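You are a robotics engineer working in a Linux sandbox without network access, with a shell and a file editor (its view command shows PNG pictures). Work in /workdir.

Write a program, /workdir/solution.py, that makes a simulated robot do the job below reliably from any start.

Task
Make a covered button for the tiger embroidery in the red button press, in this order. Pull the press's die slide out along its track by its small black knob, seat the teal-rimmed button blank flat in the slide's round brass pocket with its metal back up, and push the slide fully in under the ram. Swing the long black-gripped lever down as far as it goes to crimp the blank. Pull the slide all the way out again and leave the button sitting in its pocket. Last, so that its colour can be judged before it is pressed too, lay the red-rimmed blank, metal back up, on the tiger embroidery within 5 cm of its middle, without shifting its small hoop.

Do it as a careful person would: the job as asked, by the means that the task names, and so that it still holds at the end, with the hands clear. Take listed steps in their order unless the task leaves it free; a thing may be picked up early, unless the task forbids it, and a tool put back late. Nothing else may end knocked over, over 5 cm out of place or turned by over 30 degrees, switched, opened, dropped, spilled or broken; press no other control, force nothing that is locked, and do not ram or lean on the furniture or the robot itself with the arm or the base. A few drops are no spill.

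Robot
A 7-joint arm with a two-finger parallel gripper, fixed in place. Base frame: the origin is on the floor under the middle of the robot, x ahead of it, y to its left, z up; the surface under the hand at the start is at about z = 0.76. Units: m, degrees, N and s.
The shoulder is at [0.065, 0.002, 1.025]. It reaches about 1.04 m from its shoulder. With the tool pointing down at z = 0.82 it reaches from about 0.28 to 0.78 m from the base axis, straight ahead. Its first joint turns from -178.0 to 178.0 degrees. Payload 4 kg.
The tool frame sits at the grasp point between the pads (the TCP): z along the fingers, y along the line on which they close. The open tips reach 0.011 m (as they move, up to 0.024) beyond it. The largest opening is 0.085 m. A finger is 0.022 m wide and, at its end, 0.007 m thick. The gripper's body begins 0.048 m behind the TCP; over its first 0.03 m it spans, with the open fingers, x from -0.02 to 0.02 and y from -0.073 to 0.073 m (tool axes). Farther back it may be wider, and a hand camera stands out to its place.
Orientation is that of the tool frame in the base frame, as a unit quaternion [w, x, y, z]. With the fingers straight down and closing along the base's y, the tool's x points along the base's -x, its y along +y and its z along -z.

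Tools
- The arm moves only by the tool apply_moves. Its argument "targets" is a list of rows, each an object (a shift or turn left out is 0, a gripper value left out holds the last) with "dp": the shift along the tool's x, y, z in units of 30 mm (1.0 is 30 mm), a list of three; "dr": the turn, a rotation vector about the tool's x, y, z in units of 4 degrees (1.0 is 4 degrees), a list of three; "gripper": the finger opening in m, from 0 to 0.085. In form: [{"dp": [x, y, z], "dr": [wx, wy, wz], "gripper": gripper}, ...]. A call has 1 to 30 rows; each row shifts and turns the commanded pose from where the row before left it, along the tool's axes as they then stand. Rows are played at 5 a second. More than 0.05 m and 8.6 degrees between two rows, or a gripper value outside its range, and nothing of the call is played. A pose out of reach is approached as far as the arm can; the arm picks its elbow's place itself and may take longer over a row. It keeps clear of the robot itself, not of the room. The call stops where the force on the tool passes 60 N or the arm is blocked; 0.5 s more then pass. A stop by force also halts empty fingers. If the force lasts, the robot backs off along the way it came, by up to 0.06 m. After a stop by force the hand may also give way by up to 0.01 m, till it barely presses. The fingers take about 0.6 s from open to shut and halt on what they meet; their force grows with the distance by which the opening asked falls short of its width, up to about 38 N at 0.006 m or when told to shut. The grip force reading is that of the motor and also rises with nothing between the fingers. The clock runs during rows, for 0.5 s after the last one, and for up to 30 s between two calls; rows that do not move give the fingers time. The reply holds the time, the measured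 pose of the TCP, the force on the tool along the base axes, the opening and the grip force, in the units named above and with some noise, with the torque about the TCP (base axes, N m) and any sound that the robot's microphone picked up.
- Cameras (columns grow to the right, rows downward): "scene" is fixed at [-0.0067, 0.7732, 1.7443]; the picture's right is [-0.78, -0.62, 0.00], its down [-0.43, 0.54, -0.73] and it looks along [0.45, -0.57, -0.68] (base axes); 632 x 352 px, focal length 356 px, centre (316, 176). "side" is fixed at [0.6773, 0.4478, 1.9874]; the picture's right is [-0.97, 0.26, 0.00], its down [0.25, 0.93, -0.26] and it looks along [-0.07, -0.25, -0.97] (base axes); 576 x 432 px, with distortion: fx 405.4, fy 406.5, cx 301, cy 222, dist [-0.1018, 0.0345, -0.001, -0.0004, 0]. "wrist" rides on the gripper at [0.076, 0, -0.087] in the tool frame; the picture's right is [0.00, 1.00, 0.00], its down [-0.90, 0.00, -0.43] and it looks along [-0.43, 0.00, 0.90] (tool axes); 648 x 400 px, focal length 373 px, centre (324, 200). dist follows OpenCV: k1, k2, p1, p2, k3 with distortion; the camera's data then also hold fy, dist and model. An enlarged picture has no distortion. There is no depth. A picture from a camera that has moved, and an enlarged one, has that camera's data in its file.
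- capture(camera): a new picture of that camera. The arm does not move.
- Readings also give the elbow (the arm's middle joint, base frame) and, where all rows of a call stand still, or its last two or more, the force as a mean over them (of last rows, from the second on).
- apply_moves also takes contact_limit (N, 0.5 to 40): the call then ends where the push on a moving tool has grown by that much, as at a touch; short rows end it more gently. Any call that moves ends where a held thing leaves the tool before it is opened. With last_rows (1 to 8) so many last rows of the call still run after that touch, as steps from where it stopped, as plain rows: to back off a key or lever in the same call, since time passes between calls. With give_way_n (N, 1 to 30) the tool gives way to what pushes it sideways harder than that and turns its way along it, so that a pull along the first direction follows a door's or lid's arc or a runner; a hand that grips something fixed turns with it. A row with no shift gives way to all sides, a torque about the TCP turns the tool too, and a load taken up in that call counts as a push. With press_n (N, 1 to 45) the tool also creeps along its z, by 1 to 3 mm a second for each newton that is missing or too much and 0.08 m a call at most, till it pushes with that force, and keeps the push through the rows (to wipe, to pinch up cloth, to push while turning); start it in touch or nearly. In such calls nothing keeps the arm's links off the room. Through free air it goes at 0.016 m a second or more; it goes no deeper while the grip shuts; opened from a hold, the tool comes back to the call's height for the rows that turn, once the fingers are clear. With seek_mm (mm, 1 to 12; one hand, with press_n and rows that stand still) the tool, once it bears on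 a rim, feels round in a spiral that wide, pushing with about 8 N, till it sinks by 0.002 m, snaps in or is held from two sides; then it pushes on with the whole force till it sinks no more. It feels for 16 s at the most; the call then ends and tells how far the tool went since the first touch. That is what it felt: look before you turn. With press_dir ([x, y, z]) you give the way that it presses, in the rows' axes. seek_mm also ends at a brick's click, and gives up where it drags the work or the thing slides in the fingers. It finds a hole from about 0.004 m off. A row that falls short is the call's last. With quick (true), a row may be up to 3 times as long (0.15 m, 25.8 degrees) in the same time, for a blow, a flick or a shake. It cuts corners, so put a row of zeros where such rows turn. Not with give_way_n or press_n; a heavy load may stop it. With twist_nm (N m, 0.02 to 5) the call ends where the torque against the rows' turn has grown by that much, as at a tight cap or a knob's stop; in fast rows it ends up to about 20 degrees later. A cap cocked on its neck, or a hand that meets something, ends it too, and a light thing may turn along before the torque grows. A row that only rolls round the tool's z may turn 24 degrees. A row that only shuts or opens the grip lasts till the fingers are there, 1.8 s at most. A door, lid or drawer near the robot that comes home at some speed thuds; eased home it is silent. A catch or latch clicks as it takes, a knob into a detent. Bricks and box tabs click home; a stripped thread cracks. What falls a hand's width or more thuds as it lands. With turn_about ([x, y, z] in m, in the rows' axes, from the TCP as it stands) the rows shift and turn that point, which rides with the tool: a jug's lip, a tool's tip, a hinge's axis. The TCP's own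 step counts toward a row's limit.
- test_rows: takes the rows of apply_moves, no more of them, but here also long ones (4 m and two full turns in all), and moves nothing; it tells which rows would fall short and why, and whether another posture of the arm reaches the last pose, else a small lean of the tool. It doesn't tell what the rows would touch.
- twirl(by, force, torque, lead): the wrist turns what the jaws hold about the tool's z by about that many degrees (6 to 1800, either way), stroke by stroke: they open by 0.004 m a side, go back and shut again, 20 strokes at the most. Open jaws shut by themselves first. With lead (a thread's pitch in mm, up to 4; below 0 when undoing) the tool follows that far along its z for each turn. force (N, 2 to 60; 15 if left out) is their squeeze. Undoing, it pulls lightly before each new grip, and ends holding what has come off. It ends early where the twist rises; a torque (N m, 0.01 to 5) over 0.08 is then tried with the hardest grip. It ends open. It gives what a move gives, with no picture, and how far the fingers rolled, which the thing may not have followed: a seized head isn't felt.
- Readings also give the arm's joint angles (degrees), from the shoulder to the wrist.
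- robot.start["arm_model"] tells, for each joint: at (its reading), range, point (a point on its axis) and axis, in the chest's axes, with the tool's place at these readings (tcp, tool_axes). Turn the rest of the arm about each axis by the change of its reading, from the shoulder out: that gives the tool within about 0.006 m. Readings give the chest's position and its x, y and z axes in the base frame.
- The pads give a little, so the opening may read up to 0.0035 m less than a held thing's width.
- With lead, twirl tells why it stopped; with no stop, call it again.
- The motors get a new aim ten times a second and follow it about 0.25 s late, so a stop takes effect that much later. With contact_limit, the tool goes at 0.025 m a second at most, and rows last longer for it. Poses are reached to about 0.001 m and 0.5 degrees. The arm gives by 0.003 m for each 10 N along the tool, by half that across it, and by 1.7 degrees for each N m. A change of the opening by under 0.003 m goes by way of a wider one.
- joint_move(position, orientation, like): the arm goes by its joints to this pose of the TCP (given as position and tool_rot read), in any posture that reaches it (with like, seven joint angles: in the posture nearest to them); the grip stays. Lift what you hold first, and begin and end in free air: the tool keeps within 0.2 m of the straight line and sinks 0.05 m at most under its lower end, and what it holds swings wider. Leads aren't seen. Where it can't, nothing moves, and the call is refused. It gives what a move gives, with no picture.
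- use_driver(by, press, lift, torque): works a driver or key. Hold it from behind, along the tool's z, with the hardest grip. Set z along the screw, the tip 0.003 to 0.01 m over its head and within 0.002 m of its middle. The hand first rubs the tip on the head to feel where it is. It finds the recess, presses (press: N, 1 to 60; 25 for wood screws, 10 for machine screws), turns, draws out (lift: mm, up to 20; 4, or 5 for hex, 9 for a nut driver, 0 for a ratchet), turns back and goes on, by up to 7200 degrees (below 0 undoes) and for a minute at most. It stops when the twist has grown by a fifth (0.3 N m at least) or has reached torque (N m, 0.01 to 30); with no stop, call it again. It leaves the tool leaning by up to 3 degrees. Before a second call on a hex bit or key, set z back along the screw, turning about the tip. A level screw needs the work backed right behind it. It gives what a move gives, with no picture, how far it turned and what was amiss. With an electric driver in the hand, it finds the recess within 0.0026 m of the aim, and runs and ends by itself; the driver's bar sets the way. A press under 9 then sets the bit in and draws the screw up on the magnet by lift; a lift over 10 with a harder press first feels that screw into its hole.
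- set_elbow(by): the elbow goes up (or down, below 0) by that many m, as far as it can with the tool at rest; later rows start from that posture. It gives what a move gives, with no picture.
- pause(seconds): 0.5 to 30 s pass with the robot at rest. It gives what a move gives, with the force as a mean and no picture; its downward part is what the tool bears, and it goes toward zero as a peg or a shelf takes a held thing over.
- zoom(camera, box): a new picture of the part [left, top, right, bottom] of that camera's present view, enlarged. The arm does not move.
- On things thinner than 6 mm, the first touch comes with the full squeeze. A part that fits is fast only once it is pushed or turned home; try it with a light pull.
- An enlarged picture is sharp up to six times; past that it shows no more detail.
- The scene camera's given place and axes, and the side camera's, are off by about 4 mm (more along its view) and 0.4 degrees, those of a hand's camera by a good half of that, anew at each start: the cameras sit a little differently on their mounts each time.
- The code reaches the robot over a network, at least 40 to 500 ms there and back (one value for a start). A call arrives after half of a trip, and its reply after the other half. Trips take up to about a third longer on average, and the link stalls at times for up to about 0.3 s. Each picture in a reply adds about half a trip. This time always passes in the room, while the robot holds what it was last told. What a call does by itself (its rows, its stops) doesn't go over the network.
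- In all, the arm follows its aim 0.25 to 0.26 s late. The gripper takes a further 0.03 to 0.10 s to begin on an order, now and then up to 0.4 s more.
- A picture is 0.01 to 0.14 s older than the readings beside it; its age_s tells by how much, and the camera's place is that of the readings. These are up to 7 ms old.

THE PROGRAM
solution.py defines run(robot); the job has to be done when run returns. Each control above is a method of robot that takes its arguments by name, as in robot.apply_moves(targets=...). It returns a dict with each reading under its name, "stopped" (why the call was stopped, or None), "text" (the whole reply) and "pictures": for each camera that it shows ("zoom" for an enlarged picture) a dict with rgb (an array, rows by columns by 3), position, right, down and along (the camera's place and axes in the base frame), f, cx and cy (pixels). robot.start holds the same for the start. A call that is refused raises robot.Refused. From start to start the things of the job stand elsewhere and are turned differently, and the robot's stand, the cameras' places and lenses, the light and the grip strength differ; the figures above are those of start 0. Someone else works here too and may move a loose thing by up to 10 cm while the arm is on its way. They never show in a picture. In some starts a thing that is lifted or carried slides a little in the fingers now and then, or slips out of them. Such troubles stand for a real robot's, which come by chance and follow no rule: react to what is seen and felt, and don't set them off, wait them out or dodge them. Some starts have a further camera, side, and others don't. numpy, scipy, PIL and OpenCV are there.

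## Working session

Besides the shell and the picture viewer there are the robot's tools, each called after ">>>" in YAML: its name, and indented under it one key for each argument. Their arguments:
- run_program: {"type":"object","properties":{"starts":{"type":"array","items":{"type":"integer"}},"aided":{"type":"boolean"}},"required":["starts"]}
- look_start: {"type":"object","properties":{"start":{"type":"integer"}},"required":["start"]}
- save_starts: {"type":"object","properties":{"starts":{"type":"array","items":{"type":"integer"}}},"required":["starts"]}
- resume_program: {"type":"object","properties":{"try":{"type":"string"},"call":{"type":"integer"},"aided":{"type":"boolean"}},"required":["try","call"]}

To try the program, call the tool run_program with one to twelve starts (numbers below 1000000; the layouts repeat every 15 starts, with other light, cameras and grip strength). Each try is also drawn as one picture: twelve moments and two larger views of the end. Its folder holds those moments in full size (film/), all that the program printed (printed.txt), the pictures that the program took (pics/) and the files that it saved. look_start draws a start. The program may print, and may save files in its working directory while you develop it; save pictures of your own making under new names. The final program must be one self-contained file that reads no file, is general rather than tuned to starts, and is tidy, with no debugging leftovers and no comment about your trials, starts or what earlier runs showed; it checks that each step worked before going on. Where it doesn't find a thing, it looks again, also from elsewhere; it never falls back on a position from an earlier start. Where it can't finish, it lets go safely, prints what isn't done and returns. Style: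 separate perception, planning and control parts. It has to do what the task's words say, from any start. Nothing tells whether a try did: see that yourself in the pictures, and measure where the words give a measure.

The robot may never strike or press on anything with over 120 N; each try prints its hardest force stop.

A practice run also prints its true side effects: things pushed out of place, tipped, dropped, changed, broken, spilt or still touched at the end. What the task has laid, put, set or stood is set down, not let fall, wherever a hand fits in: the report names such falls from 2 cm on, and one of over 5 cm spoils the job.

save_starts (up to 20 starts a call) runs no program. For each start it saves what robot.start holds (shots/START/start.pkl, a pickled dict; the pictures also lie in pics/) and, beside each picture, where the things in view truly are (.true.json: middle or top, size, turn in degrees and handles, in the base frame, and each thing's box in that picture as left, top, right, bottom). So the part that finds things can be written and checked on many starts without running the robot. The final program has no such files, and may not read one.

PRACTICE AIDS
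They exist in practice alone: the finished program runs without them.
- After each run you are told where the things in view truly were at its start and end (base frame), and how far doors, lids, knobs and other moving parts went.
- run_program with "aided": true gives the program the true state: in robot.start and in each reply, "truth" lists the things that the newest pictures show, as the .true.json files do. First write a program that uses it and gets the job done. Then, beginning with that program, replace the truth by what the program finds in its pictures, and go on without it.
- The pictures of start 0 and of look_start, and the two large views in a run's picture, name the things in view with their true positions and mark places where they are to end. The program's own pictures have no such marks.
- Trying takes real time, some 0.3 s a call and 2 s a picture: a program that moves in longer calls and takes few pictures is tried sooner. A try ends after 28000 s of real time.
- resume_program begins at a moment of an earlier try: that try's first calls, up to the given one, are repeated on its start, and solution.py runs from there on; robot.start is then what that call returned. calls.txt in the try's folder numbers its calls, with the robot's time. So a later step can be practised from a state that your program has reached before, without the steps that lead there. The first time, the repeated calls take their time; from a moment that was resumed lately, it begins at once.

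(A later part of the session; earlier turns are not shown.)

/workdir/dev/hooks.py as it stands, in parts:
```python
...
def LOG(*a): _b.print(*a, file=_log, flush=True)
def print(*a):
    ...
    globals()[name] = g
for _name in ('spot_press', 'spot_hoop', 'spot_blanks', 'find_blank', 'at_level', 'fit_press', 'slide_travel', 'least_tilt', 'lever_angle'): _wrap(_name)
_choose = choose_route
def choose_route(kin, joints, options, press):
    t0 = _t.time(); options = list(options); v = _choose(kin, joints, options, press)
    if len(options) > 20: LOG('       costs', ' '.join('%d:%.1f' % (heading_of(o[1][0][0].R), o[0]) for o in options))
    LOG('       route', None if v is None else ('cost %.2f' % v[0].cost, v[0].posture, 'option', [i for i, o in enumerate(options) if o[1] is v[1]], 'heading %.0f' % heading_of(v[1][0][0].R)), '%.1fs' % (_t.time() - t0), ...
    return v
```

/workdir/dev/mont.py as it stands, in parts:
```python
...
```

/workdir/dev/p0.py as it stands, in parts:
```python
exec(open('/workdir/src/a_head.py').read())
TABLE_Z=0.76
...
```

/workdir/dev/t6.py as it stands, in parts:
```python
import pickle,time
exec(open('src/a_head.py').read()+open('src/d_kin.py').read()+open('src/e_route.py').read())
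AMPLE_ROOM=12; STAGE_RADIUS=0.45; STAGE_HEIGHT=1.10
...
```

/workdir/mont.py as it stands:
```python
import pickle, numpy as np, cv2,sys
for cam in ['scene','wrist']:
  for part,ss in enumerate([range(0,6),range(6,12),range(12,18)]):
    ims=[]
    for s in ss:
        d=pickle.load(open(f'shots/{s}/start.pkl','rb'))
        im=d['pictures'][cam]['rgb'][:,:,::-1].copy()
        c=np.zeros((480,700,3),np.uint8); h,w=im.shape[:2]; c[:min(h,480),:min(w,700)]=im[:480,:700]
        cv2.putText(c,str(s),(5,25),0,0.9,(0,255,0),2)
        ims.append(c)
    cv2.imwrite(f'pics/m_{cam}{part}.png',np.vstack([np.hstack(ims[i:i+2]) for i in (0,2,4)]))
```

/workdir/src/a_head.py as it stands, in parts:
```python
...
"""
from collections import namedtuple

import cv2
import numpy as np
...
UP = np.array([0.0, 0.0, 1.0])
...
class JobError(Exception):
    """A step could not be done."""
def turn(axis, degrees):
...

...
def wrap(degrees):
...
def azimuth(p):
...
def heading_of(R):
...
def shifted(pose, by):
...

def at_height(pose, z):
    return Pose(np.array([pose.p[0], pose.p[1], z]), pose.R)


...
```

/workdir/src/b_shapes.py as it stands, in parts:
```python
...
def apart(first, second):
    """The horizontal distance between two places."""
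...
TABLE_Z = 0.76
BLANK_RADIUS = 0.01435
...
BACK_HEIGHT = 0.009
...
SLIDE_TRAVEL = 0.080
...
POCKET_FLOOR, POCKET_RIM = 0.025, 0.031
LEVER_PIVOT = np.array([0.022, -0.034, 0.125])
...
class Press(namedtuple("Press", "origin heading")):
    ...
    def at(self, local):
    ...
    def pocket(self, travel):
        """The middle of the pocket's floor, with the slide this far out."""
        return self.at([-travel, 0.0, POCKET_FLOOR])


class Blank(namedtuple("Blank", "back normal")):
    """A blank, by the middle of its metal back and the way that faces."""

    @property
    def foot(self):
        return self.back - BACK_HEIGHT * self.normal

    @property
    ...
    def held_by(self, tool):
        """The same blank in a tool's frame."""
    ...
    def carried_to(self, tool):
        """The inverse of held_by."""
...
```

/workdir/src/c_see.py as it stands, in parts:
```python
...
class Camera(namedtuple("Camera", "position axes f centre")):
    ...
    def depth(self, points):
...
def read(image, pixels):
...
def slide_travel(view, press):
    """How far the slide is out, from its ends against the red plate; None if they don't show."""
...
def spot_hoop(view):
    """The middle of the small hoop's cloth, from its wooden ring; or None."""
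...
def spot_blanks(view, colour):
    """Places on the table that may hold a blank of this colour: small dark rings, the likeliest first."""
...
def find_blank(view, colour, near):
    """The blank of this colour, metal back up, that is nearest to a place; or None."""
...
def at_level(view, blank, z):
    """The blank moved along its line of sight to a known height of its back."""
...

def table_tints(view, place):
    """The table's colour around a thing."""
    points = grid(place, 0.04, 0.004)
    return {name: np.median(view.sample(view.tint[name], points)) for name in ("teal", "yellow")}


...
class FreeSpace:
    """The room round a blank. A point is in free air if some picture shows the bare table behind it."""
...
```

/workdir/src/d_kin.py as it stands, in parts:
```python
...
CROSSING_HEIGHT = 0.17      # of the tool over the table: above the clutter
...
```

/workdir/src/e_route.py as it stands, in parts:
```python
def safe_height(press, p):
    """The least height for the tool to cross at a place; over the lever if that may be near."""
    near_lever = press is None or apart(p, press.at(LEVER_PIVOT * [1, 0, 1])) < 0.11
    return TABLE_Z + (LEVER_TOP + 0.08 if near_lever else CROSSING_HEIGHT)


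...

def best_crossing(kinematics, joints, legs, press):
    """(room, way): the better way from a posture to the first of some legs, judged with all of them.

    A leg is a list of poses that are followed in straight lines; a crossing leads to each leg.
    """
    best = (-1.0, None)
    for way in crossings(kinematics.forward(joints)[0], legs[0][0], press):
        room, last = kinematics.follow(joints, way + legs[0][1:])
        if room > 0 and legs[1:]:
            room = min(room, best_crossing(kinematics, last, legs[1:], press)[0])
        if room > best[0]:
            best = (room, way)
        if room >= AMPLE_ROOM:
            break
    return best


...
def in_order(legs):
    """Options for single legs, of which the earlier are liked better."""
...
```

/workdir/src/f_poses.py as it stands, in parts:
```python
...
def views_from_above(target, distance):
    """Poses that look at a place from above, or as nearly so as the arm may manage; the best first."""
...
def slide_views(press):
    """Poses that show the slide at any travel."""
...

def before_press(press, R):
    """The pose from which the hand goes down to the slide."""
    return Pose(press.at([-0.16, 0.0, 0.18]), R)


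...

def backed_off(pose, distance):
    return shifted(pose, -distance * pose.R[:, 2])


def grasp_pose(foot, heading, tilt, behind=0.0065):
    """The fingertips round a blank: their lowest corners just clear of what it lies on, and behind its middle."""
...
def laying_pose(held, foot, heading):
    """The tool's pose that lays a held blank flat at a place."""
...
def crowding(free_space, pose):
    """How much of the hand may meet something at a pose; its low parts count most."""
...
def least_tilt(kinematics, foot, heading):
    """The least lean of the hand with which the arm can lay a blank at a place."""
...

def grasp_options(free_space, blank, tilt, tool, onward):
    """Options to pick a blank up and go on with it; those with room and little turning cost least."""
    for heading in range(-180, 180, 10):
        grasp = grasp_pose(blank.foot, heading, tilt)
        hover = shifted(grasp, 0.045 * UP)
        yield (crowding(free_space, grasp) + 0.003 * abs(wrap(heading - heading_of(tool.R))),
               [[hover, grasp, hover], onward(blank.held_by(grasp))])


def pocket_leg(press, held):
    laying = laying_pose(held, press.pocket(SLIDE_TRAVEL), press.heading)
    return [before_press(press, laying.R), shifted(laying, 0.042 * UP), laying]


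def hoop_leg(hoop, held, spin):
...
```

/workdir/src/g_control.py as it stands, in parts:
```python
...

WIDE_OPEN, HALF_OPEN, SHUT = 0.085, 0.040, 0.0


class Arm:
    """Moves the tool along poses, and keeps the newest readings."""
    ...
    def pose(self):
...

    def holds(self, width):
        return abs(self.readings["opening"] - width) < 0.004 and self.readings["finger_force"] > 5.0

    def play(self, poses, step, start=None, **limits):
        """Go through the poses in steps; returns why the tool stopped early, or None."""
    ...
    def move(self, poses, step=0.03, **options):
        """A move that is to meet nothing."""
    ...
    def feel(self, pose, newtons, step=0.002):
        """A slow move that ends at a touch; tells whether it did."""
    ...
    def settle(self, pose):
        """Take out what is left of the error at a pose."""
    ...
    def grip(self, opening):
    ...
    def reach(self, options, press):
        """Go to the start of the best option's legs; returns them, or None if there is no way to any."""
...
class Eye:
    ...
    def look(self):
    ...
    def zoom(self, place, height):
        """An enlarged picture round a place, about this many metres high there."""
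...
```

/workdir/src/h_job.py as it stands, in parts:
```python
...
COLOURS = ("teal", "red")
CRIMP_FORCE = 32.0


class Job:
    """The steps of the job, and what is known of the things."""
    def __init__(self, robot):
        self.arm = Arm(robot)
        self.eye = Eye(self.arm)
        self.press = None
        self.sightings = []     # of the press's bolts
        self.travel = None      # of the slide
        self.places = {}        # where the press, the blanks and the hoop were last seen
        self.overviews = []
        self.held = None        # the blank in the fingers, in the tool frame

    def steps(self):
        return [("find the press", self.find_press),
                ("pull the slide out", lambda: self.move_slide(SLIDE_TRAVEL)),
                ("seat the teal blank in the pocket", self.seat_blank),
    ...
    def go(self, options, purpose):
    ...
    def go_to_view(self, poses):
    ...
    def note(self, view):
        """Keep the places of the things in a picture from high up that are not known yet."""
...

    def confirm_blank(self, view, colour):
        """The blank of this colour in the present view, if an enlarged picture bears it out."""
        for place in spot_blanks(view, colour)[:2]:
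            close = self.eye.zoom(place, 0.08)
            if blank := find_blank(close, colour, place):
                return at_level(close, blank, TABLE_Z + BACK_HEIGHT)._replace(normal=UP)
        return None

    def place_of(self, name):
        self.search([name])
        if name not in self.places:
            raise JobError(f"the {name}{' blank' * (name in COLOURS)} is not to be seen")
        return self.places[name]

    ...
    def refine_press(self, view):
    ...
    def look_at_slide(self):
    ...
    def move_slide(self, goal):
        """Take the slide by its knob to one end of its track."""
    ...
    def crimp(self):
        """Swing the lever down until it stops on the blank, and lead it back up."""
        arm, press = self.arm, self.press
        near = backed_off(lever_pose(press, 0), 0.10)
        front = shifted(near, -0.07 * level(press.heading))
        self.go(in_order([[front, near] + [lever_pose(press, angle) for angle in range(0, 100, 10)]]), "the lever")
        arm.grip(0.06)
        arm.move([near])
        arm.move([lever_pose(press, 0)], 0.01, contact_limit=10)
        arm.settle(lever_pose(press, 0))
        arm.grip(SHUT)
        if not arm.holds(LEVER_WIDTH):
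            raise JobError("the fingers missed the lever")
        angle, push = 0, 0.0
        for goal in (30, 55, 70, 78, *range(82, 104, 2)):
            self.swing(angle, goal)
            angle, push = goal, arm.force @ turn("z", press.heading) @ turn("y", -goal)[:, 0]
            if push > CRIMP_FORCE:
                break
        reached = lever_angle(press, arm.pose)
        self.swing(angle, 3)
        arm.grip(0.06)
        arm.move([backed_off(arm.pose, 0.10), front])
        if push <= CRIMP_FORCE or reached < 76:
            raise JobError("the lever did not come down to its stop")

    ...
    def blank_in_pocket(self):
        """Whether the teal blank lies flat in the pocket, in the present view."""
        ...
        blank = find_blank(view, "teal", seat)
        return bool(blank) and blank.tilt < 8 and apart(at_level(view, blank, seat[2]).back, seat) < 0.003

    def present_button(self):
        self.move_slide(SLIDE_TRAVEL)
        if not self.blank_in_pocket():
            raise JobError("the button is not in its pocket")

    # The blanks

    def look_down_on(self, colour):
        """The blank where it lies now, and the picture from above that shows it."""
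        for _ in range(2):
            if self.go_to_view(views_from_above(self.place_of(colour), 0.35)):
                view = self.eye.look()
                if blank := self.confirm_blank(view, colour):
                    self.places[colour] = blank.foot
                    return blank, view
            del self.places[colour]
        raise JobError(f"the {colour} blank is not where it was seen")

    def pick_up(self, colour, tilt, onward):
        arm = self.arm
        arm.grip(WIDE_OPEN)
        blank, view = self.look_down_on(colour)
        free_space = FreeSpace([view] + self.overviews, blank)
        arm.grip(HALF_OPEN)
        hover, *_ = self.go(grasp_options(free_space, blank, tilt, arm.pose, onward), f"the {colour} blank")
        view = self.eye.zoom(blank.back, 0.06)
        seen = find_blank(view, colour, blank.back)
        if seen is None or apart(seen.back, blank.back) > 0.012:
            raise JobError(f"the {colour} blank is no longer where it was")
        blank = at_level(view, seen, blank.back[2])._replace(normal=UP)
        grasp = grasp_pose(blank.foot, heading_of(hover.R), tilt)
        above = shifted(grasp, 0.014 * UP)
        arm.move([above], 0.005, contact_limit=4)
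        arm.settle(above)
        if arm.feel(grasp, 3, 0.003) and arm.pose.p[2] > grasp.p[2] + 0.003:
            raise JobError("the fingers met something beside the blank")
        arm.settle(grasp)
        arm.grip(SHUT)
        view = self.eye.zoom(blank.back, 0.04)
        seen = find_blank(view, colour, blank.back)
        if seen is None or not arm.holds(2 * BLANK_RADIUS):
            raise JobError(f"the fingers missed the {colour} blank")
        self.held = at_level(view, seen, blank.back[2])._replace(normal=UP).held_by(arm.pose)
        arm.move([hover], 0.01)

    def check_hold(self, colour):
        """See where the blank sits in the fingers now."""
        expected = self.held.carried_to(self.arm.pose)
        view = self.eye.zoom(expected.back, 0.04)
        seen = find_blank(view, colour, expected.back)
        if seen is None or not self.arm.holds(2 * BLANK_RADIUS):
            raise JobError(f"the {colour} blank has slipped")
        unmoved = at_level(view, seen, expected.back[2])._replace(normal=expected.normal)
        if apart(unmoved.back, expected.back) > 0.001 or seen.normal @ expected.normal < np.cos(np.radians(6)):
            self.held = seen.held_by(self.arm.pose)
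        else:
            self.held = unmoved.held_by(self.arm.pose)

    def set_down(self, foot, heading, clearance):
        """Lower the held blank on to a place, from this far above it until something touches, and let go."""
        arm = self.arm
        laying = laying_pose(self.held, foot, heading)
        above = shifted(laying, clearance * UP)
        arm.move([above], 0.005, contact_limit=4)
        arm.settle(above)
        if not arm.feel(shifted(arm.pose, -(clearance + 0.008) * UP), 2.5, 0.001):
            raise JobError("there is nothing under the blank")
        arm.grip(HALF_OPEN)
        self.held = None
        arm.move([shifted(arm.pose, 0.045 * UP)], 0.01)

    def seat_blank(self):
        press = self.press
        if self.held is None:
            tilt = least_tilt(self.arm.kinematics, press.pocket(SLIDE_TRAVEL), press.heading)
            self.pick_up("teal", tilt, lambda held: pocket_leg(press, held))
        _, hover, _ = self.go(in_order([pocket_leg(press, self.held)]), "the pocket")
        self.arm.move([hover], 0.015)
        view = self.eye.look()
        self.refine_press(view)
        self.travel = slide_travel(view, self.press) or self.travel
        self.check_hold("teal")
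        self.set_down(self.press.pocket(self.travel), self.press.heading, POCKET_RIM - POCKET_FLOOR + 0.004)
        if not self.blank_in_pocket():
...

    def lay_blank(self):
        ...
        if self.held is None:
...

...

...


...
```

```bash
cd /workdir && python3 - <<'E'
def sub(p, a, b):
    s=open(p).read(); assert s.count(a)==1, (p, a, s.count(a)); open(p,'w').write(s.replace(a,b))
sub('src/a_head.py', "from collections import namedtuple\n", "from collections import namedtuple\nfrom contextlib import suppress\n")
sub('src/b_shapes.py', '''        return self.at([-travel, 0.0, POCKET_FLOOR])
''', '''        return self.at([-travel, 0.0, POCKET_FLOOR])

    def covers(self, place):
        """Whether a place is on the press's plate, or right beside it."""
        x, y, _ = (place - self.origin) @ turn("z", self.heading)
        return -0.15 < x < 0.09 and abs(y) < 0.07

    def from_lever(self, place):
        return apart(place, self.at(LEVER_PIVOT * [1, 0, 1]))
''')
sub('src/c_see.py', '''def table_tints(''', '''def grounded(view, blank):
    """The blank put flat on the table, unless it shows clearly above it."""
    if blank.back[2] > TABLE_Z + BACK_HEIGHT + 0.025 * view.camera.depth(blank.back):
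        return blank
    return at_level(view, blank, TABLE_Z + BACK_HEIGHT)._replace(normal=UP)


def table_tints(''')
sub('src/e_route.py', "apart(p, press.at(LEVER_PIVOT * [1, 0, 1])) < 0.11", "press.from_lever(p) < 0.11")
sub('src/e_route.py', '''def best_crossing(''', '''def way_out(tool, press):
    """The way from wherever the tool stands to free air, in front of the press if that is near."""
    back = backed_off(tool, 0.05)
    way = [back, at_height(back, max(back.p[2], TABLE_Z + CROSSING_HEIGHT))]
    if press and press.from_lever(back.p) < 0.13:
        way.append(at_height(before_press(press, tool.R), way[-1].p[2]))
    return way


def best_crossing(''')
sub('src/f_poses.py', '''def backed_off(pose, distance):
    return shifted(pose, -distance * pose.R[:, 2])


''', '')
sub('src/a_head.py', '''def at_height(''', '''def backed_off(pose, distance):
    return shifted(pose, -distance * pose.R[:, 2])


def at_height(''')
sub('src/f_poses.py', '''def before_press(''', '''def blank_views(press, place):
    """Poses that show a blank and what is round it."""
    if press.covers(place):
        return slide_views(press)
    return views_from_above(place, 0.35 if press.from_lever(place) > 0.18 else 0.52)


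def before_press(''')
s=open('src/f_poses.py').read()
i=s.index('def grasp_options'); j=s.index('def pocket_leg')
s=s[:i]+'''def grasp_leg(blank, heading, tilt):
    grasp = grasp_pose(blank.foot, heading, tilt)
    return [shifted(grasp, HOVER * UP), grasp]


def grasp_options(free_space, blank, tilt, tool, onward, tried):
    """Options to pick a blank up and go on with it; untried ones with room and little turning cost least."""
    for heading in range(-180, 180, 5):
        leg = grasp_leg(blank, heading, tilt)
        cost = crowding(free_space, leg[-1]) + 0.003 * abs(wrap(heading - heading_of(tool.R)))
        cost += sum(max(0.0, 3.0 - 0.15 * abs(wrap(heading - failed))) for failed in tried)
        yield cost, [leg, onward(blank.held_by(leg[-1]))]


def grasps_for(blank, heading, tilt, pocket):
    """The fingers' opening, and the grasps to try in turn. At the pocket the fingertips rest on its rim."""
    if apart(blank.back, pocket) < 0.012:
        foot = np.array([*blank.back[:2], TABLE_Z + POCKET_RIM - 0.002])
        return RIM_OPEN, [grasp_pose(foot, heading, tilt, 0.0035)]
    return HALF_OPEN, [grasp_pose(blank.foot, heading, tilt, behind) for behind in (0.0065, 0.0095)]


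'''+s[j:]
s=s.replace("shifted(laying, 0.042 * UP)","shifted(laying, HOVER * UP)")
open('src/f_poses.py','w').write(s)
sub('src/g_control.py', "WIDE_OPEN, HALF_OPEN, SHUT = 0.085, 0.040, 0.0\n\n\n", "\n")
sub('src/d_kin.py', "Route = ", "HOVER = 0.045               # over a place where a blank is taken or laid\nWIDE_OPEN, HALF_OPEN, RIM_OPEN, SHUT = 0.085, 0.040, 0.034, 0.0\nRoute = ")
sub('src/g_control.py', '''    def holds(self, width):
        return abs(self.readings["opening"] - width) < 0.004 and self.readings["finger_force"] > 5.0
''', '''    def grips(self):
        return self.readings["opening"] > 0.004 and self.readings["finger_force"] > 5.0

    def holds(self, width):
        return self.grips() and abs(self.readings["opening"] - width) < 0.004
''')
s=open('src/h_job.py').read()
s=s.replace('''CRIMP_FORCE = 32.0
''','''CRIMP_FORCE = 30.0          # N, if the grip on the lever can pass that on
RELEASE_GAP = 0.0035        # over the embroidery: pressing on it would make the light hoop slide
MOST_SETBACKS = 6           # in one step
''')
s=s.replace('''        self.held = None        # the blank in the fingers, in the tool frame
''','''        self.held = None        # the blank in the fingers, in the tool frame
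        self.colour = None      # of that blank
        self.source = None      # the pose in which a blank was last taken from the table
        self.tried = []         # the headings of the grasps that have failed since then
''')
i=s.index('    def confirm_blank'); j=s.index('    def place_of')
s=s[:i]+'''    def confirm_blank(self, view, colour, hints=()):
        """The blank of this colour in the present view, if an enlarged picture bears it out."""
        for place in [*spot_blanks(view, colour)[:2], *hints]:
            close = self.eye.zoom(place, 0.08)
            if blank := find_blank(close, colour, place):
                return grounded(close, blank)
        return None

    def look_again(self, name):
        """Forget where a thing was, and look for it round there from higher up."""
        if self.go_to_view(views_from_above(self.places.pop(name), 0.52)):
            self.note(self.eye.look())

'''+s[j:]
s=s.replace('''        angle, push = 0, 0.0
        for goal in (30, 55, 70, 78, *range(82, 104, 2)):''','''        enough = min(CRIMP_FORCE, 0.6 * arm.readings["finger_force"])
        angle, push = 0, 0.0
        for goal in (30, 55, 70, 78, *range(81, 102)):''').replace("if push > CRIMP_FORCE:","if push > enough:").replace("if push <= CRIMP_FORCE or","if push <= enough or")
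i=s.index('    # The blanks')
s=s[:i]+'''    # The blanks

    def look_down_on(self, colour):
        """The blank where it lies now, and the picture from above that shows it."""
        for _ in range(4):
            place = self.place_of(colour)
            view = self.eye.look() if self.go_to_view(blank_views(self.press, place)) else None
            blank = view and self.confirm_blank(view, colour, [place])
            if blank is None:
                self.look_again(colour)
                continue
            self.places[colour] = blank.foot
            if apart(blank.foot, place) < 0.04:
                return blank, view
        raise JobError(f"the {colour} blank is not where it was seen")

    def pick_up(self, colour, tilt, onward):
        """Take a blank from wherever it lies, in a hold with which the arm can follow the onward leg."""
        arm, press = self.arm, self.press
        arm.grip(WIDE_OPEN)
        blank, view = self.look_down_on(colour)
        arm.grip(HALF_OPEN)
        if press.covers(blank.foot):
            leg = grasp_leg(blank, press.heading, tilt)
            options = in_order([[before_press(press, leg[0].R), *leg]])
        else:
            options = grasp_options(FreeSpace(view, blank, self.overviews), blank, tilt, arm.pose, onward, self.tried)
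        *approach, grasp = self.go(options, f"the {colour} blank")
        arm.move(approach[1:], 0.015)
        view = self.eye.zoom(blank.back, 0.06)
        seen = find_blank(view, colour, blank.back)
        if seen is None or apart(seen.back, blank.back) > 0.015:
            raise JobError(f"the {colour} blank is no longer where it was")
        self.tried.append(heading_of(grasp.R))
        self.close_on(colour, grounded(view, seen), heading_of(grasp.R), tilt)
        self.tried = []
        if self.source is None or not press.covers(blank.foot):
            self.source = arm.pose
        arm.move(approach[::-1], 0.01)

    def close_on(self, colour, blank, heading, tilt):
        """Lower the fingers round a blank, shut them, and see how they hold it."""
        arm = self.arm
        opening, grasps = grasps_for(blank, heading, tilt, self.press.pocket(self.travel))
        arm.grip(opening)
        for grasp in grasps:
            above = shifted(grasp, 0.014 * UP)
            arm.move([above], 0.005, contact_limit=4)
            arm.settle(above)
            if not arm.feel(grasp, 3, 0.003):
                arm.settle(grasp)
            if arm.pose.p[2] < grasp.p[2] + 0.003:
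                break
        else:
            raise JobError("the fingers met something beside the blank")
        arm.grip(SHUT)
        view = self.eye.zoom(blank.back, 0.04)
        seen = find_blank(view, colour, blank.back)
        if seen is None or not arm.holds(2 * BLANK_RADIUS):
            raise JobError(f"the fingers missed the {colour} blank")
        self.held = at_level(view, seen, blank.back[2])._replace(normal=blank.normal).held_by(arm.pose)
        self.colour = colour

    def check_hold(self):
        """See where the blank sits in the fingers now."""
        expected = self.held.carried_to(self.arm.pose)
        view = self.eye.zoom(expected.back, 0.04)
        seen = find_blank(view, self.colour, expected.back)
        if seen is None or not self.arm.holds(2 * BLANK_RADIUS):
            raise JobError(f"the {self.colour} blank has slipped")
        unmoved = at_level(view, seen, expected.back[2])._replace(normal=expected.normal)
        moved = apart(unmoved.back, expected.back) > 0.001 or seen.normal @ expected.normal < np.cos(np.radians(8))
        self.held = (seen if moved else unmoved).held_by(self.arm.pose)

    def set_down(self, foot, heading, clearance):
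        """Lower the held blank to a place, gently over the last clearance and only until a touch, and let go."""
        arm = self.arm
        for height in (0.025, clearance):
            self.check_hold()
            above = shifted(laying_pose(self.held, foot, heading), height * UP)
            arm.move([above], 0.005, contact_limit=4)
        self.check_hold()
        arm.settle(shifted(laying_pose(self.held, foot, heading), clearance * UP))
        arm.feel(shifted(arm.pose, (foot[2] - self.held.carried_to(arm.pose).foot[2]) * UP), 2.5, 0.001)
        arm.grip(HALF_OPEN)
        self.places[self.colour], self.held = foot, None
        arm.move([shifted(arm.pose, HOVER * UP)], 0.01)

    def seat_blank(self):
        if self.travel is None or self.travel < SLIDE_TRAVEL - 0.004:
            self.move_slide(SLIDE_TRAVEL)
        press = self.press
        tilt = least_tilt(self.arm.kinematics, press.pocket(SLIDE_TRAVEL), press.heading)
        self.pick_up("teal", tilt, lambda held: pocket_leg(press, held))
        _, hover, _ = self.go(in_order([pocket_leg(press, self.held)]), "the pocket")
        self.arm.move([hover], 0.015)
        view = self.eye.look()
        self.refine_press(view)
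        self.travel = slide_travel(view, self.press) or self.travel
        self.set_down(self.press.pocket(self.travel), self.press.heading, POCKET_RIM - POCKET_FLOOR + 0.004)
        if not self.blank_in_pocket():
            self.stand_back()
            self.look_at_slide()
            if not self.blank_in_pocket():
                raise JobError("the teal blank does not lie flat in the pocket")

    def come_to_hoop(self):
        """Bring the held blank over the hoop; returns the hoop's middle."""
        for _ in range(4):
            hoop = self.place_of("hoop")
            self.go(in_order(hoop_leg(hoop, self.held, spin) for spin in (30, -30, 50, -50)), "the hoop")
            seen = spot_hoop(self.eye.look())
            if seen is None:
                self.look_again("hoop")
                continue
            self.places["hoop"] = seen
            if apart(seen, hoop) < 0.025:
                return seen
        raise JobError("the hoop is not where it was seen")

    def lay_blank(self):
        arm, hoop = self.arm, self.place_of("hoop")
        tilt = least_tilt(arm.kinematics, hoop, azimuth(hoop) + 30)
        self.pick_up("red", tilt, lambda held: hoop_leg(hoop, held, 30))
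        hoop = self.come_to_hoop()
        lookout, heading = arm.pose, heading_of(arm.pose.R)
        arm.move([shifted(laying_pose(self.held, hoop, heading), HOVER * UP)], 0.015)
        self.set_down(hoop + RELEASE_GAP * UP, heading, 0.006)
        blank = find_blank(self.eye.zoom(hoop, 0.09), "red", hoop + BACK_HEIGHT * UP)
        arm.move([lookout])
        hoop = spot_hoop(self.eye.look())
        if blank is None:
            blank, _ = self.look_down_on("red")
        if hoop is None:
            self.look_again("hoop")
        else:
            self.places["hoop"] = hoop
        if blank.tilt > 25 or apart(blank.back, self.place_of("hoop")) > 0.035:
            raise JobError("the red blank does not lie on the embroidery")

    # After a mishap, and at the end

    def stand_back(self):
        self.arm.play(way_out(self.arm.pose, self.press), 0.015)

    def let_go(self):
        """Empty the hand and bring it clear. A blank goes back to where it came from, or else straight down."""
        arm = self.arm
        if self.held and arm.grips():
            self.stand_back()
            with suppress(JobError):
                arm.reach(in_order([[shifted(self.source, HOVER * UP), self.source]]), self.press)
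        if self.held and arm.grips():
            arm.feel(at_height(arm.pose, self.source.p[2]), 2.5, 0.003)
        if self.held:
            self.places[self.colour], self.held = at_height(arm.pose, TABLE_Z).p, None
        if arm.readings["finger_force"] > 5.0:
            arm.grip(max(HALF_OPEN, min(arm.readings["opening"] + 0.01, WIDE_OPEN)))
        self.stand_back()


def run(robot):
    job = Job(robot)
    steps = job.steps()
    setbacks = 0
    while steps and setbacks < MOST_SETBACKS:
        name, step = steps[0]
        try:
            step()
            print(f"Done: {name}.")
            steps, setbacks = steps[1:], 0
        except JobError as error:
            print(f"Setback ({name}): {error}.")
            setbacks += 1
            job.let_go()
    job.stand_back()
    for name, _ in steps:
        print(f"Not done: {name}.")
'''
open('src/h_job.py','w').write(s)
E
sed -i "s/'find_blank', 'at_level',/'find_blank', 'grounded',/" dev/hooks.py
python3 - <<'E'
p='/workdir/dev/hooks.py'; s=open(p).read()
s+='''
_check = Job.check_hold
def _ch(self):
    before = self.held; _check(self)
    LOG('       held', before.back * 1000, before.normal * 100, '->', self.held.back * 1000, self.held.normal * 100)
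Job.check_hold = _ch
'''
s=s.replace("for o in options))\n","for o in options[::2]))\n")
open(p,'w').write(s)
E
python3 build.py hooks; python3 -m pyflakes solution.py 2>&1 | head
```

```text
1282 lines
python3.13: No module named pyflakes
```

>>> run_program:
  starts: [34,35,38,39]
  aided: true

```text
start 34: the program ran to its end; ended at 360 s after 189 calls; force stops 0; side effects: none; picture: runs/017_start34/film.png
truly, at the start (base frame, m): die slide middle [0.799, -0.14, 0.78], slid to 0.0 (shut 0.0, open 0.08); button blank middle [0.314, -0.012, 0.767], turned 82.0 degrees; press die top [0.81, -0.14, 0.784], turned -90.0 degrees; press lever middle [0.837, -0.174, 0.984], turned to -0.0 degrees (shut 0.0, open 90.0); button blank middle [0.368, 0.261, 0.767], turned -75.0 degrees; tiger embroidery hoop middle [0.538, 0.439, 0.767], turned 5.0 degrees; winder crank middle [0.484, -0.18, 0.823], turned to 0.0 degrees (shut 0.0, open 360.0); winder chuck middle [0.515, -0.08, 0.806], turned to 0.0 degrees (shut 0.0, open 360.0); floss cone middle [0.515, 0.03, 0.824], turned -90.0 degrees
truly, at the end (base frame, m): die slide middle [0.719, -0.14, 0.78], slid to 0.08 (shut 0.0, open 0.08); button blank middle [0.73, -0.14, 0.793], turned -47.0 degrees; press die top [0.73, -0.14, 0.784], turned -90.0 degrees; press lever middle [0.837, -0.174, 0.984], turned to -0.0 degrees (shut 0.0, open 90.0); button blank middle [0.537, 0.434, 0.78], turned 129.0 degrees; tiger embroidery hoop middle [0.538, 0.439, 0.767], turned 5.0 degrees; parked thread middle [0.506, 0.416, 0.776]; parked thread middle [0.505, 0.411, 0.773]; parked thread middle [0.526, 0.378, 0.771]; parked thread middle [0.495, 0.415, 0.773]; parked thread middle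 [0.491, 0.423, 0.773]; parked thread middle [0.493, 0.431, 0.772]; linen cloth middle [0.507, 0.409, 0.764]; parked thread middle [0.588, 0.407, 0.772]; parked thread middle [0.591, 0.409, 0.772]; parked thread middle [0.591, 0.411, 0.772]
truly, parts that move: die slide slides from 0 (shut) to 80 (open) mm: 0 at the start, 0 to 80 on the way, 80 at the end; press lever turns from 0 (shut) to 90 (open) degrees: -0 at the start, -0 to 84.1 on the way, -0 at the end; winder crank turns from 0 (shut) to 360 (open) degrees: 0 at the start, 0 to 0 on the way, 0 at the end; winder chuck turns from 0 (shut) to 360 (open) degrees: 0 at the start, 0 to 0 on the way, 0 at the end; press ram slides from -1 (shut) to 31 (open) mm: 0 at the start, 0 to 28 on the way, 0 at the end; bobbin box lid turns from 0 (shut) to 100 (open) degrees: -0 at the start, -0 to -0 on the way, -0 at the end; practice hoop screw turns from -360 (shut) to 0 (open) degrees: 0 at the start, 0 to 0 on the way, 0 at the end; hoop thumb screw turns from -360 (shut) to 360 (open) degrees: -0 at the start, -0 to -0 on the way, -0 at the end
Setback (lay the red blank on the embroidery): the red blank has slipped.
Setback (lay the red blank on the embroidery): the red blank has slipped.

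start 35: the program ran to its end; ended at 263 s after 155 calls; force stops 0; side effects: none; picture: runs/017_start35/film.png
truly, at the start (base frame, m): die slide middle [0.849, 0.01, 0.78], slid to 0.0 (shut 0.0, open 0.08); button blank middle [0.507, 0.059, 0.767], turned 66.0 degrees; press die top [0.86, 0.01, 0.784], turned -90.0 degrees; press lever middle [0.887, -0.024, 0.984], turned to -0.0 degrees (shut 0.0, open 90.0); button blank middle [0.357, 0.324, 0.767], turned -7.0 degrees; tiger embroidery hoop middle [0.528, 0.566, 0.767], turned -16.0 degrees; winder crank middle [0.534, -0.03, 0.823], turned to 0.0 degrees (shut 0.0, open 360.0); winder chuck middle [0.565, 0.07, 0.806], turned to 0.0 degrees (shut 0.0, open 360.0); floss cone middle [0.565, 0.18, 0.824], turned -90.0 degrees
truly, at the end (base frame, m): die slide middle [0.769, 0.01, 0.78], slid to 0.08 (shut 0.0, open 0.08); button blank middle [0.781, 0.01, 0.793], turned 63.0 degrees; press die top [0.78, 0.01, 0.784], turned -90.0 degrees; press lever middle [0.887, -0.024, 0.984], turned to -0.0 degrees (shut 0.0, open 90.0); button blank middle [0.526, 0.561, 0.78], turned -146.0 degrees; tiger embroidery hoop middle [0.528, 0.566, 0.767], turned -16.0 degrees; parked thread middle [0.49, 0.556, 0.776]; parked thread middle [0.495, 0.513, 0.771]; parked thread middle [0.487, 0.552, 0.773]; parked thread middle [0.564, 0.518, 0.772]; parked thread middle [0.567, 0.519, 0.772]; parked thread middle [0.568, 0.52, 0.772]; parked thread middle [0.479, 0.558, 0.772]; parked thread middle [0.477, 0.561, 0.773]; parked thread middle [0.483, 0.575, 0.772]; linen cloth middle [0.489, 0.548, 0.764]
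truly, parts that move: die slide slides from 0 (shut) to 80 (open) mm: 0 at the start, 0 to 80 on the way, 80 at the end; press lever turns from 0 (shut) to 90 (open) degrees: -0 at the start, -0 to 84.2 on the way, -0 at the end; winder crank turns from 0 (shut) to 360 (open) degrees: 0 at the start, 0 to 0 on the way, 0 at the end; winder chuck turns from 0 (shut) to 360 (open) degrees: 0 at the start, 0 to 0 on the way, 0 at the end; press ram slides from -1 (shut) to 31 (open) mm: 0 at the start, 0 to 28.1 on the way, 0 at the end; bobbin box lid turns from 0 (shut) to 100 (open) degrees: -0 at the start, -0 to -0 on the way, -0 at the end; practice hoop screw turns from -360 (shut) to 0 (open) degrees: 0 at the start, 0 to 0 on the way, 0 at the end; hoop thumb screw turns from -360 (shut) to 360 (open) degrees: -0 at the start, -0 to -0 on the way, -0 at the end

start 38: the program ran to its end; ended at 255 s after 138 calls; force stops 0; side effects: none; picture: runs/017_start38/film.png
truly, at the start (base frame, m): die slide middle [0.799, -0.14, 0.78], slid to 0.0 (shut 0.0, open 0.08); button blank middle [0.452, -0.037, 0.767], turned -135.0 degrees; press die top [0.81, -0.14, 0.784], turned -90.0 degrees; press lever middle [0.837, -0.174, 0.984], turned to -0.0 degrees (shut 0.0, open 90.0); button blank middle [0.417, 0.065, 0.767], turned -62.0 degrees; tiger embroidery hoop middle [0.605, 0.412, 0.767], turned -79.0 degrees; winder crank middle [0.484, -0.18, 0.823], turned to 0.0 degrees (shut 0.0, open 360.0); winder chuck middle [0.515, -0.08, 0.806], turned to 0.0 degrees (shut 0.0, open 360.0); floss cone middle [0.515, 0.03, 0.824], turned -90.0 degrees
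truly, at the end (base frame, m): die slide middle [0.719, -0.14, 0.78], slid to 0.08 (shut 0.0, open 0.08); button blank middle [0.729, -0.141, 0.793], turned -135.0 degrees; press die top [0.73, -0.14, 0.784], turned -90.0 degrees; press lever middle [0.837, -0.174, 0.984], turned to -0.0 degrees (shut 0.0, open 90.0); button blank middle [0.599, 0.409, 0.78], turned 60.0 degrees; tiger embroidery hoop middle [0.605, 0.412, 0.767], turned -79.0 degrees; parked thread middle [0.579, 0.357, 0.772]; parked thread middle [0.581, 0.355, 0.772]; parked thread middle [0.583, 0.355, 0.772]; parked thread middle [0.579, 0.44, 0.776]; parked thread middle [0.634, 0.399, 0.774]; parked thread middle [0.544, 0.416, 0.771]; parked thread middle [0.646, 0.388, 0.774]; parked thread middle [0.575, 0.441, 0.773]; parked thread middle [0.576, 0.451, 0.773]; parked thread middle [0.578, 0.454, 0.773]
truly, parts that move: die slide slides from 0 (shut) to 80 (open) mm: 0 at the start, 0 to 80 on the way, 80 at the end; press lever turns from 0 (shut) to 90 (open) degrees: -0 at the start, -0 to 84.2 on the way, -0 at the end; winder crank turns from 0 (shut) to 360 (open) degrees: 0 at the start, 0 to 0 on the way, 0 at the end; winder chuck turns from 0 (shut) to 360 (open) degrees: 0 at the start, 0 to 0 on the way, 0 at the end; press ram slides from -1 (shut) to 31 (open) mm: 0 at the start, 0 to 28.1 on the way, 0 at the end; bobbin box lid turns from 0 (shut) to 100 (open) degrees: -0 at the start, -0 to -0 on the way, -0 at the end; practice hoop screw turns from -360 (shut) to 0 (open) degrees: 0 at the start, 0 to 0 on the way, 0 at the end; needle tin lid turns from 0 (shut) to 120 (open) degrees: -0 at the start, -0 to -0 on the way, -0 at the end

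start 39: the program ran to its end; ended at 260 s after 147 calls; force stops 0; side effects: none; picture: runs/017_start39/film.png
truly, at the start (base frame, m): die slide middle [0.849, 0.01, 0.78], slid to 0.0 (shut 0.0, open 0.08); button blank middle [0.473, 0.033, 0.767], turned -132.0 degrees; press die top [0.86, 0.01, 0.784], turned -90.0 degrees; press lever middle [0.887, -0.024, 0.984], turned to -0.0 degrees (shut 0.0, open 90.0); button blank middle [0.421, 0.3, 0.767], turned -4.0 degrees; tiger embroidery hoop middle [0.651, 0.576, 0.767], turned -37.0 degrees; winder crank middle [0.534, -0.03, 0.823], turned to 0.0 degrees (shut 0.0, open 360.0); winder chuck middle [0.565, 0.07, 0.806], turned to 0.0 degrees (shut 0.0, open 360.0); floss cone middle [0.565, 0.18, 0.824], turned -90.0 degrees
truly, at the end (base frame, m): die slide middle [0.769, 0.01, 0.78], slid to 0.08 (shut 0.0, open 0.08); button blank middle [0.781, 0.009, 0.793], turned -96.0 degrees; press die top [0.78, 0.01, 0.784], turned -90.0 degrees; press lever middle [0.887, -0.024, 0.984], turned to -0.0 degrees (shut 0.0, open 90.0); button blank middle [0.648, 0.573, 0.78], turned -149.0 degrees; tiger embroidery hoop middle [0.651, 0.576, 0.767], turned -37.0 degrees; parked thread middle [0.668, 0.518, 0.772]; parked thread middle [0.602, 0.538, 0.771]; parked thread middle [0.671, 0.518, 0.772]; parked thread middle [0.672, 0.519, 0.772]; parked thread middle [0.613, 0.58, 0.776]; parked thread middle [0.608, 0.577, 0.773]; parked thread middle [0.603, 0.586, 0.773]; parked thread middle [0.603, 0.589, 0.773]; linen cloth middle [0.609, 0.573, 0.764]; parked thread middle [0.612, 0.599, 0.772]
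truly, parts that move: die slide slides from 0 (shut) to 80 (open) mm: 0 at the start, 0 to 80 on the way, 80 at the end; press lever turns from 0 (shut) to 90 (open) degrees: -0 at the start, -0 to 84.3 on the way, -0 at the end; winder crank turns from 0 (shut) to 360 (open) degrees: 0 at the start, 0 to 0 on the way, 0 at the end; winder chuck turns from 0 (shut) to 360 (open) degrees: 0 at the start, 0 to 0 on the way, 0 at the end; press ram slides from -1 (shut) to 31 (open) mm: 0 at the start, 0 to 28.1 on the way, 0 at the end; needle tin lid turns from 0 (shut) to 120 (open) degrees: -0 at the start, -0 to -0 on the way, -0 at the end
```

```bash
cd /workdir && grep -n "Setback" -B22 runs/017_start34/log.txt | sed "s/('die slide[^)]*), //; s/('button bl', None, \[0.73[^)]*), //" | cut -c1-230 | head -60; cat > dev/pic.py <<'E'
import sys,glob,re
# list picture files in order with the call numbers of the log
run=sys.argv[1]
calls=[int(l.split()[0]) for l in open(run+'/log.txt') if re.match(r'\s*\d+\s+[\d.]+ (capture|zoom)',l)]
pics=sorted(f for f in glob.glob(run+'/pics/*.png') if '/000_' not in f)
m=dict(zip(calls,pics))
print(' '.join(m[int(n)] for n in sys.argv[2:]))
E
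grep -n "Done: pull the slide out again" -B5 runs/017_start34/log.txt | cut -c1-150
```

```text
212-114 222.8 zoom {'box': [212, 108, 437, 247]} [369.4 263.3 832.1] F [-1.2, 0.1, -0.4] o 0.0409 0.0 
213-      truth [('button bl', None, [0.368, 0.261, 0.767], 0), ('tiger emb', None, [0.538, 0.439, 0.767], 0), ('button bl', None, [0.695, 0.01, 0.767], 0)]
214-       find_blank red Blank[367.1 259.5 767. ] tilt 1.0
215-       grounded Blank[368.4 260.4 769. ] tilt 0.0
216-115 224.3 apply_m {'n': 1, 'g': 0.04} [369.6 263.4 831.7] F [0.4, 1.0, -0.7] o 0.0409 0.1 
217-116 226.5 apply_m {'contact_limit': 4, 'n': 7} [370.5 260.1 799.5] F [0.2, 0.2, 0.3] o 0.0401 0.0 
218-117 227.5 apply_m {'n': 1} [369.9 262.  799.8] F [0.1, 0.6, -0.2] o 0.0409 0.0 
219-118 229.3 apply_m {'contact_limit': 3, 'n': 5} [370.1 261.1 785.9] F [0.8, -0.3, 0.2] o 0.0409 0.0 
220-119 230.6 apply_m {'n': 1, 'g': 0.0} [370.4 261.3 786.2] F [0.0, 0.9, 0.0] o 0.0288 19.4 
221-120 230.6 zoom {'box': [226, 203, 417, 321]} [370.4 261.3 786.2] F [0.0, 0.9, 0.0] o 0.0288 19.4 
222-      truth [('button bl', None, [0.369, 0.26, 0.767], 2), ('tiger emb', None, [0.538, 0.439, 0.767], 0), ('button bl', None, [0.695, 0.01, 0.767], 0)]
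223-       find_blank red Blank[367.  258.4 767.7] tilt 2.5
224-121 232.9 apply_m {'n': 5} [369.1 262.4 830.9] F [-0.4, -0.1, -0.5] o 0.0288 19.1 
225-       route ('cost 0.00', None, 'option', [0], 'heading 69') 0.0s q [32.8 39.5 -9.9 96.   5.1 60.1 -9.2]
226-122 239.4 apply_m {'n': 28} [526.5 412.9 918.5] F [0.2, -0.3, 1.0] o 0.0288 20.3 
227-123 239.4 capture {} [526.5 412.9 918.5] F [0.2, -0.3, 1.0] o 0.0288 20.3 
228-      truth [('button bl', None, [0.527, 0.415, 0.9], 2), ('tiger emb', None, [0.538, 0.439, 0.767], 0)]
229-       spot_hoop [536.6 436.  772. ]
230-124 242.2 apply_m {'n': 6} [536.1 432.4 843.4] F [0.1, 0.3, -0.3] o 0.0288 19.4 
231-125 242.2 zoom {'box': [229, 204, 419, 322]} [536.1 432.4 843.4] F [0.1, 0.3, -0.3] o 0.0288 19.4 
232-      truth [('button bl', None, [0.537, 0.434, 0.824], 2), ('tiger emb', None, [0.538, 0.439, 0.767], 0)]
233-       find_blank red None
234:>> Setback (lay the red blank on the embroidery): the red blank has slipped.
--
261-139 274.5 apply_m {'contact_limit': 4, 'n': 7} [369.5 258.6 797.1] F [-0.6, -0.6, -0.1] o 0.04 0.1 
262-140 275.5 apply_m {'n': 1} [369.8 259.  799.5] F [0.1, -0.1, -0.2] o 0.04 0.0 
263-141 276.5 apply_m {'n': 1} [369.4 260.3 799.3] F [-0.5, -0.5, -0.3] o 0.04 0.1 
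264-142 277.6 apply_m {'n': 1} [369.4 260.6 800.7] F [-0.5, 1.0, -0.6] o 0.04 0.0 
265-143 279.4 apply_m {'contact_limit': 3, 'n': 5} [370.4 259.2 787.1] F [0.0, 0.6, 0.3] o 0.04 0.0 
266-144 280.5 apply_m {'n': 1} [370.3 259.  786.1] F [-0.5, 0.8, 1.3] o 0.04 0.0 
267-145 281.5 apply_m {'n': 1} [370.5 260.3 786.4] F [0.1, -0.2, 0.4] o 0.04 0.1 
268-146 282.5 apply_m {'n': 1} [369.4 260.4 786.4] F [-0.9, 0.2, 0.0] o 0.04 0.0 
269-147 283.8 apply_m {'n': 1, 'g': 0.0} [369.3 260.1 786.4] F [-0.5, 0.0, 0.0] o 0.0288 20.0 
270-148 283.8 zoom {'box': [229, 201, 420, 319]} [369.3 260.1 786.4] F [-0.5, 0.0, 0.0] o 0.0288 20.0 
271-      truth [('button bl', None, [0.368, 0.26, 0.767], 1), ('tiger emb', None, [0.538, 0.439, 0.767], 0), ('button bl', None, [0.695, 0.01, 0.767], 0)]
272-       find_blank red Blank[367.1 258.1 767.6] tilt 1.6
273-149 286.1 apply_m {'n': 5} [369.5 260.4 830.8] F [0.0, 0.2, -0.1] o 0.0288 19.7 
274-       route ('cost 0.00', None, 'option', [0], 'heading 69') 0.0s q [ 32.5  39.6 -10.3  96.    5.6  60.3 -10. ]
275-150 292.5 apply_m {'n': 28} [525.8 406.1 918.7] F [0.4, 0.2, 0.6] o 0.0288 20.0 
276-151 292.5 capture {} [525.8 406.1 918.7] F [0.4, 0.2, 0.6] o 0.0288 20.0 
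277-      truth [('button bl', None, [0.526, 0.407, 0.9], 1), ('tiger emb', None, [0.538, 0.439, 0.767], 0)]
278-       spot_hoop [536.1 434.9 772. ]
279-152 295.1 apply_m {'n': 6} [536.4 434.6 844.5] F [0.6, 0.0, -0.1] o 0.0288 20.0 
280-153 295.1 zoom {'box': [228, 200, 420, 319]} [536.4 434.6 844.5] F [0.6, 0.0, -0.1] o 0.0288 20.0 
281-      truth [('button bl', None, [0.537, 0.435, 0.825], 1), ('tiger emb', None, [0.538, 0.439, 0.767], 0)]
282-       find_blank red None
283:>> Setback (lay the red blank on the embroidery): the red blank has slipped.
190-       fit_press [Press[ 809.9 -139.5  760.4] -0.23, [ 3.4 -0.2 -0.8] [ 2. 12. 11.]]
191-       slide_travel 0.0798
192-106 205.4 zoom {'box': [250, 127, 396, 218]} [ 700.8 -139.   914.6] F [-0.6, 0.7, 0.1] o 0.0404 0.1 
193-      truth [('die slide', 0.08, [0.719, -0.14, 0.78], None), ('button bl', None, [0.73, -0.14, 0.793], 0), ('button bl', None, [0.368, 0.261, 0.7
194-       find_blank teal Blank[ 729.  -139.   796.6] tilt 0.7
195:>> Done: pull the slide out again.
```

```bash
cd /workdir && python3 dev/mont.py 2 1 $(python3 dev/pic.py runs/017_start34 120 125 153 106)
```

```text
(no output)
```

View /workdir/pics/a.png

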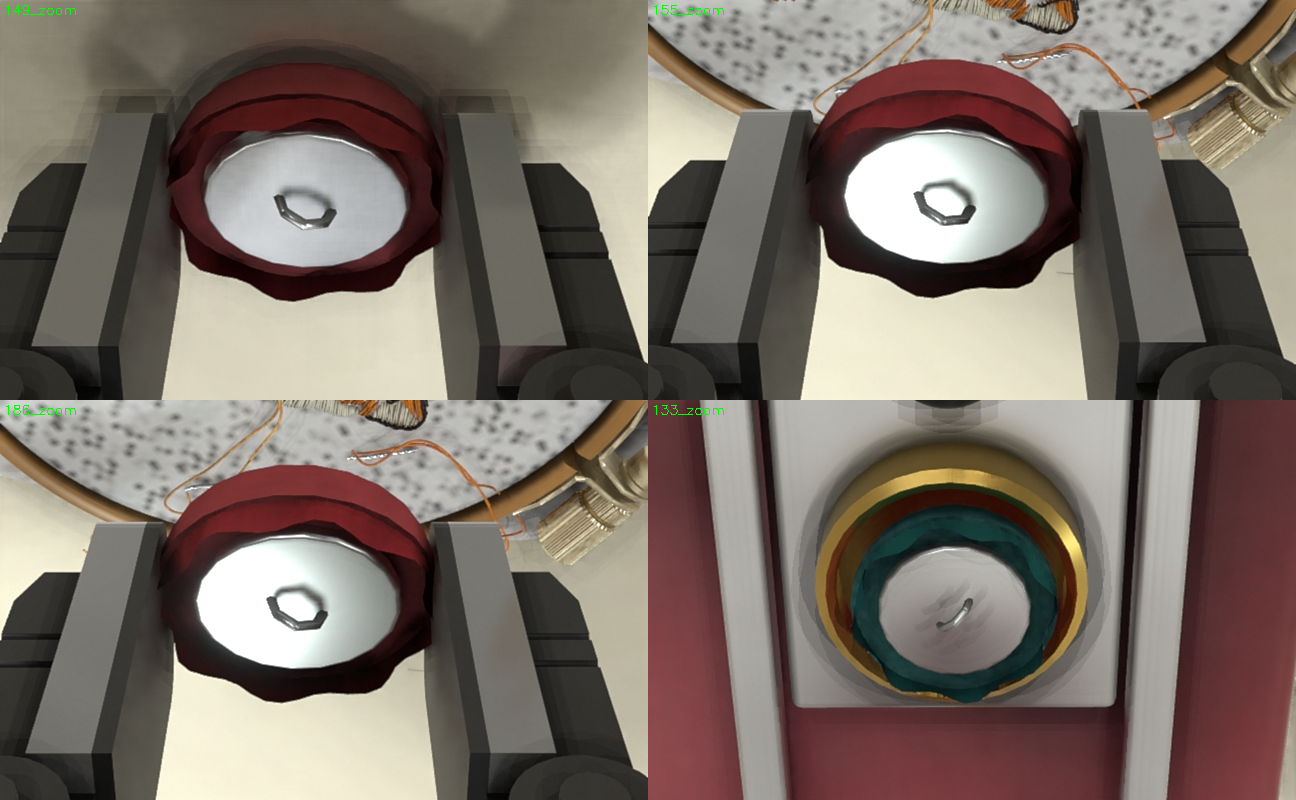

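```bash
cd /workdir && F=""; for r in 017_start34 017_start35 017_start38 017_start39 014_start36 011_start0; do n=$(grep -B5 "Done: pull the slide out again" runs/$r/log.txt | grep zoom | awk '{print $1}'); F="$F $(python3 dev/pic.py runs/$r $n)"; echo $r; grep -B3 "lever_angle" runs/$r/log.txt | cut -c1-120; done; python3 dev/mont.py 3 0.65 $F
```

```text
017_start34
 89 171.4 apply_m {'n': 1} [ 660.3 -174.2  916.9] F [-2.9, 0.4, 9.0] o 0.0236 20.0 
 90 172.4 apply_m {'n': 1} [ 660.3 -174.1  916.5] F [-2.2, -0.3, 10.6] o 0.0236 19.6 
 91 173.5 apply_m {'n': 1} [ 660.2 -174.1  916. ] F [-2.8, 0.0, 14.9] o 0.0236 20.3 
       lever_angle 83.2577
017_start35
104 187.6 apply_m {'n': 1} [711. -24. 918.] F [3.6, 0.8, 15.0] o 0.0236 32.3 
105 188.5 apply_m {'n': 1} [710.9 -24.  917.7] F [1.9, 0.9, 18.1] o 0.0236 32.0 
106 189.3 apply_m {'n': 1} [710.8 -24.2 917.3] F [0.7, 1.0, 21.3] o 0.0236 32.0 
       lever_angle 82.8058
017_start38
 86 163.2 apply_m {'n': 1} [ 660.5 -174.1  918.5] F [0.7, 3.4, 12.5] o 0.0236 30.8 
 87 164.2 apply_m {'n': 1} [ 660.1 -174.1  918.3] F [-0.7, 3.8, 15.1] o 0.0236 30.9 
 88 165.2 apply_m {'n': 1} [ 660.  -174.1  917.9] F [-0.9, 5.5, 18.4] o 0.0236 30.8 
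       lever_angle 82.5433
017_start39
 95 176.3 apply_m {'n': 1} [711.4 -24.3 918.9] F [0.9, 1.6, 14.5] o 0.0236 35.5 
 96 177.1 apply_m {'n': 1} [711.3 -24.3 918.6] F [0.1, 2.5, 18.7] o 0.0236 35.8 
 97 177.9 apply_m {'n': 1} [711.3 -24.2 918.2] F [-0.7, 2.2, 22.7] o 0.0236 36.4 
       lever_angle 82.3410
014_start36
 86 175.6 apply_m {'n': 1} [ 711.9 -123.9  917.3] F [1.7, 2.4, 22.8] o 0.0234 42.5 
 87 176.6 apply_m {'n': 1} [ 711.9 -123.9  916.8] F [-1.5, 3.0, 29.0] o 0.0234 42.8 
 88 177.6 apply_m {'n': 1} [ 711.6 -123.9  915.8] F [-3.8, 2.7, 35.2] o 0.0234 42.6 
       lever_angle 83.0348
011_start0
 94 174.3 apply_m {'n': 1} [711.5 -24.1 919.8] F [4.0, 3.5, 20.0] o 0.0237 37.8 
 95 175.3 apply_m {'n': 1} [711.2 -24.  919. ] F [1.7, 3.1, 29.0] o 0.0237 37.8 
 96 176.2 apply_m {'n': 1} [711.1 -24.  918.3] F [-0.1, 2.7, 34.8] o 0.0237 37.7 
       lever_angle 82.5165
```

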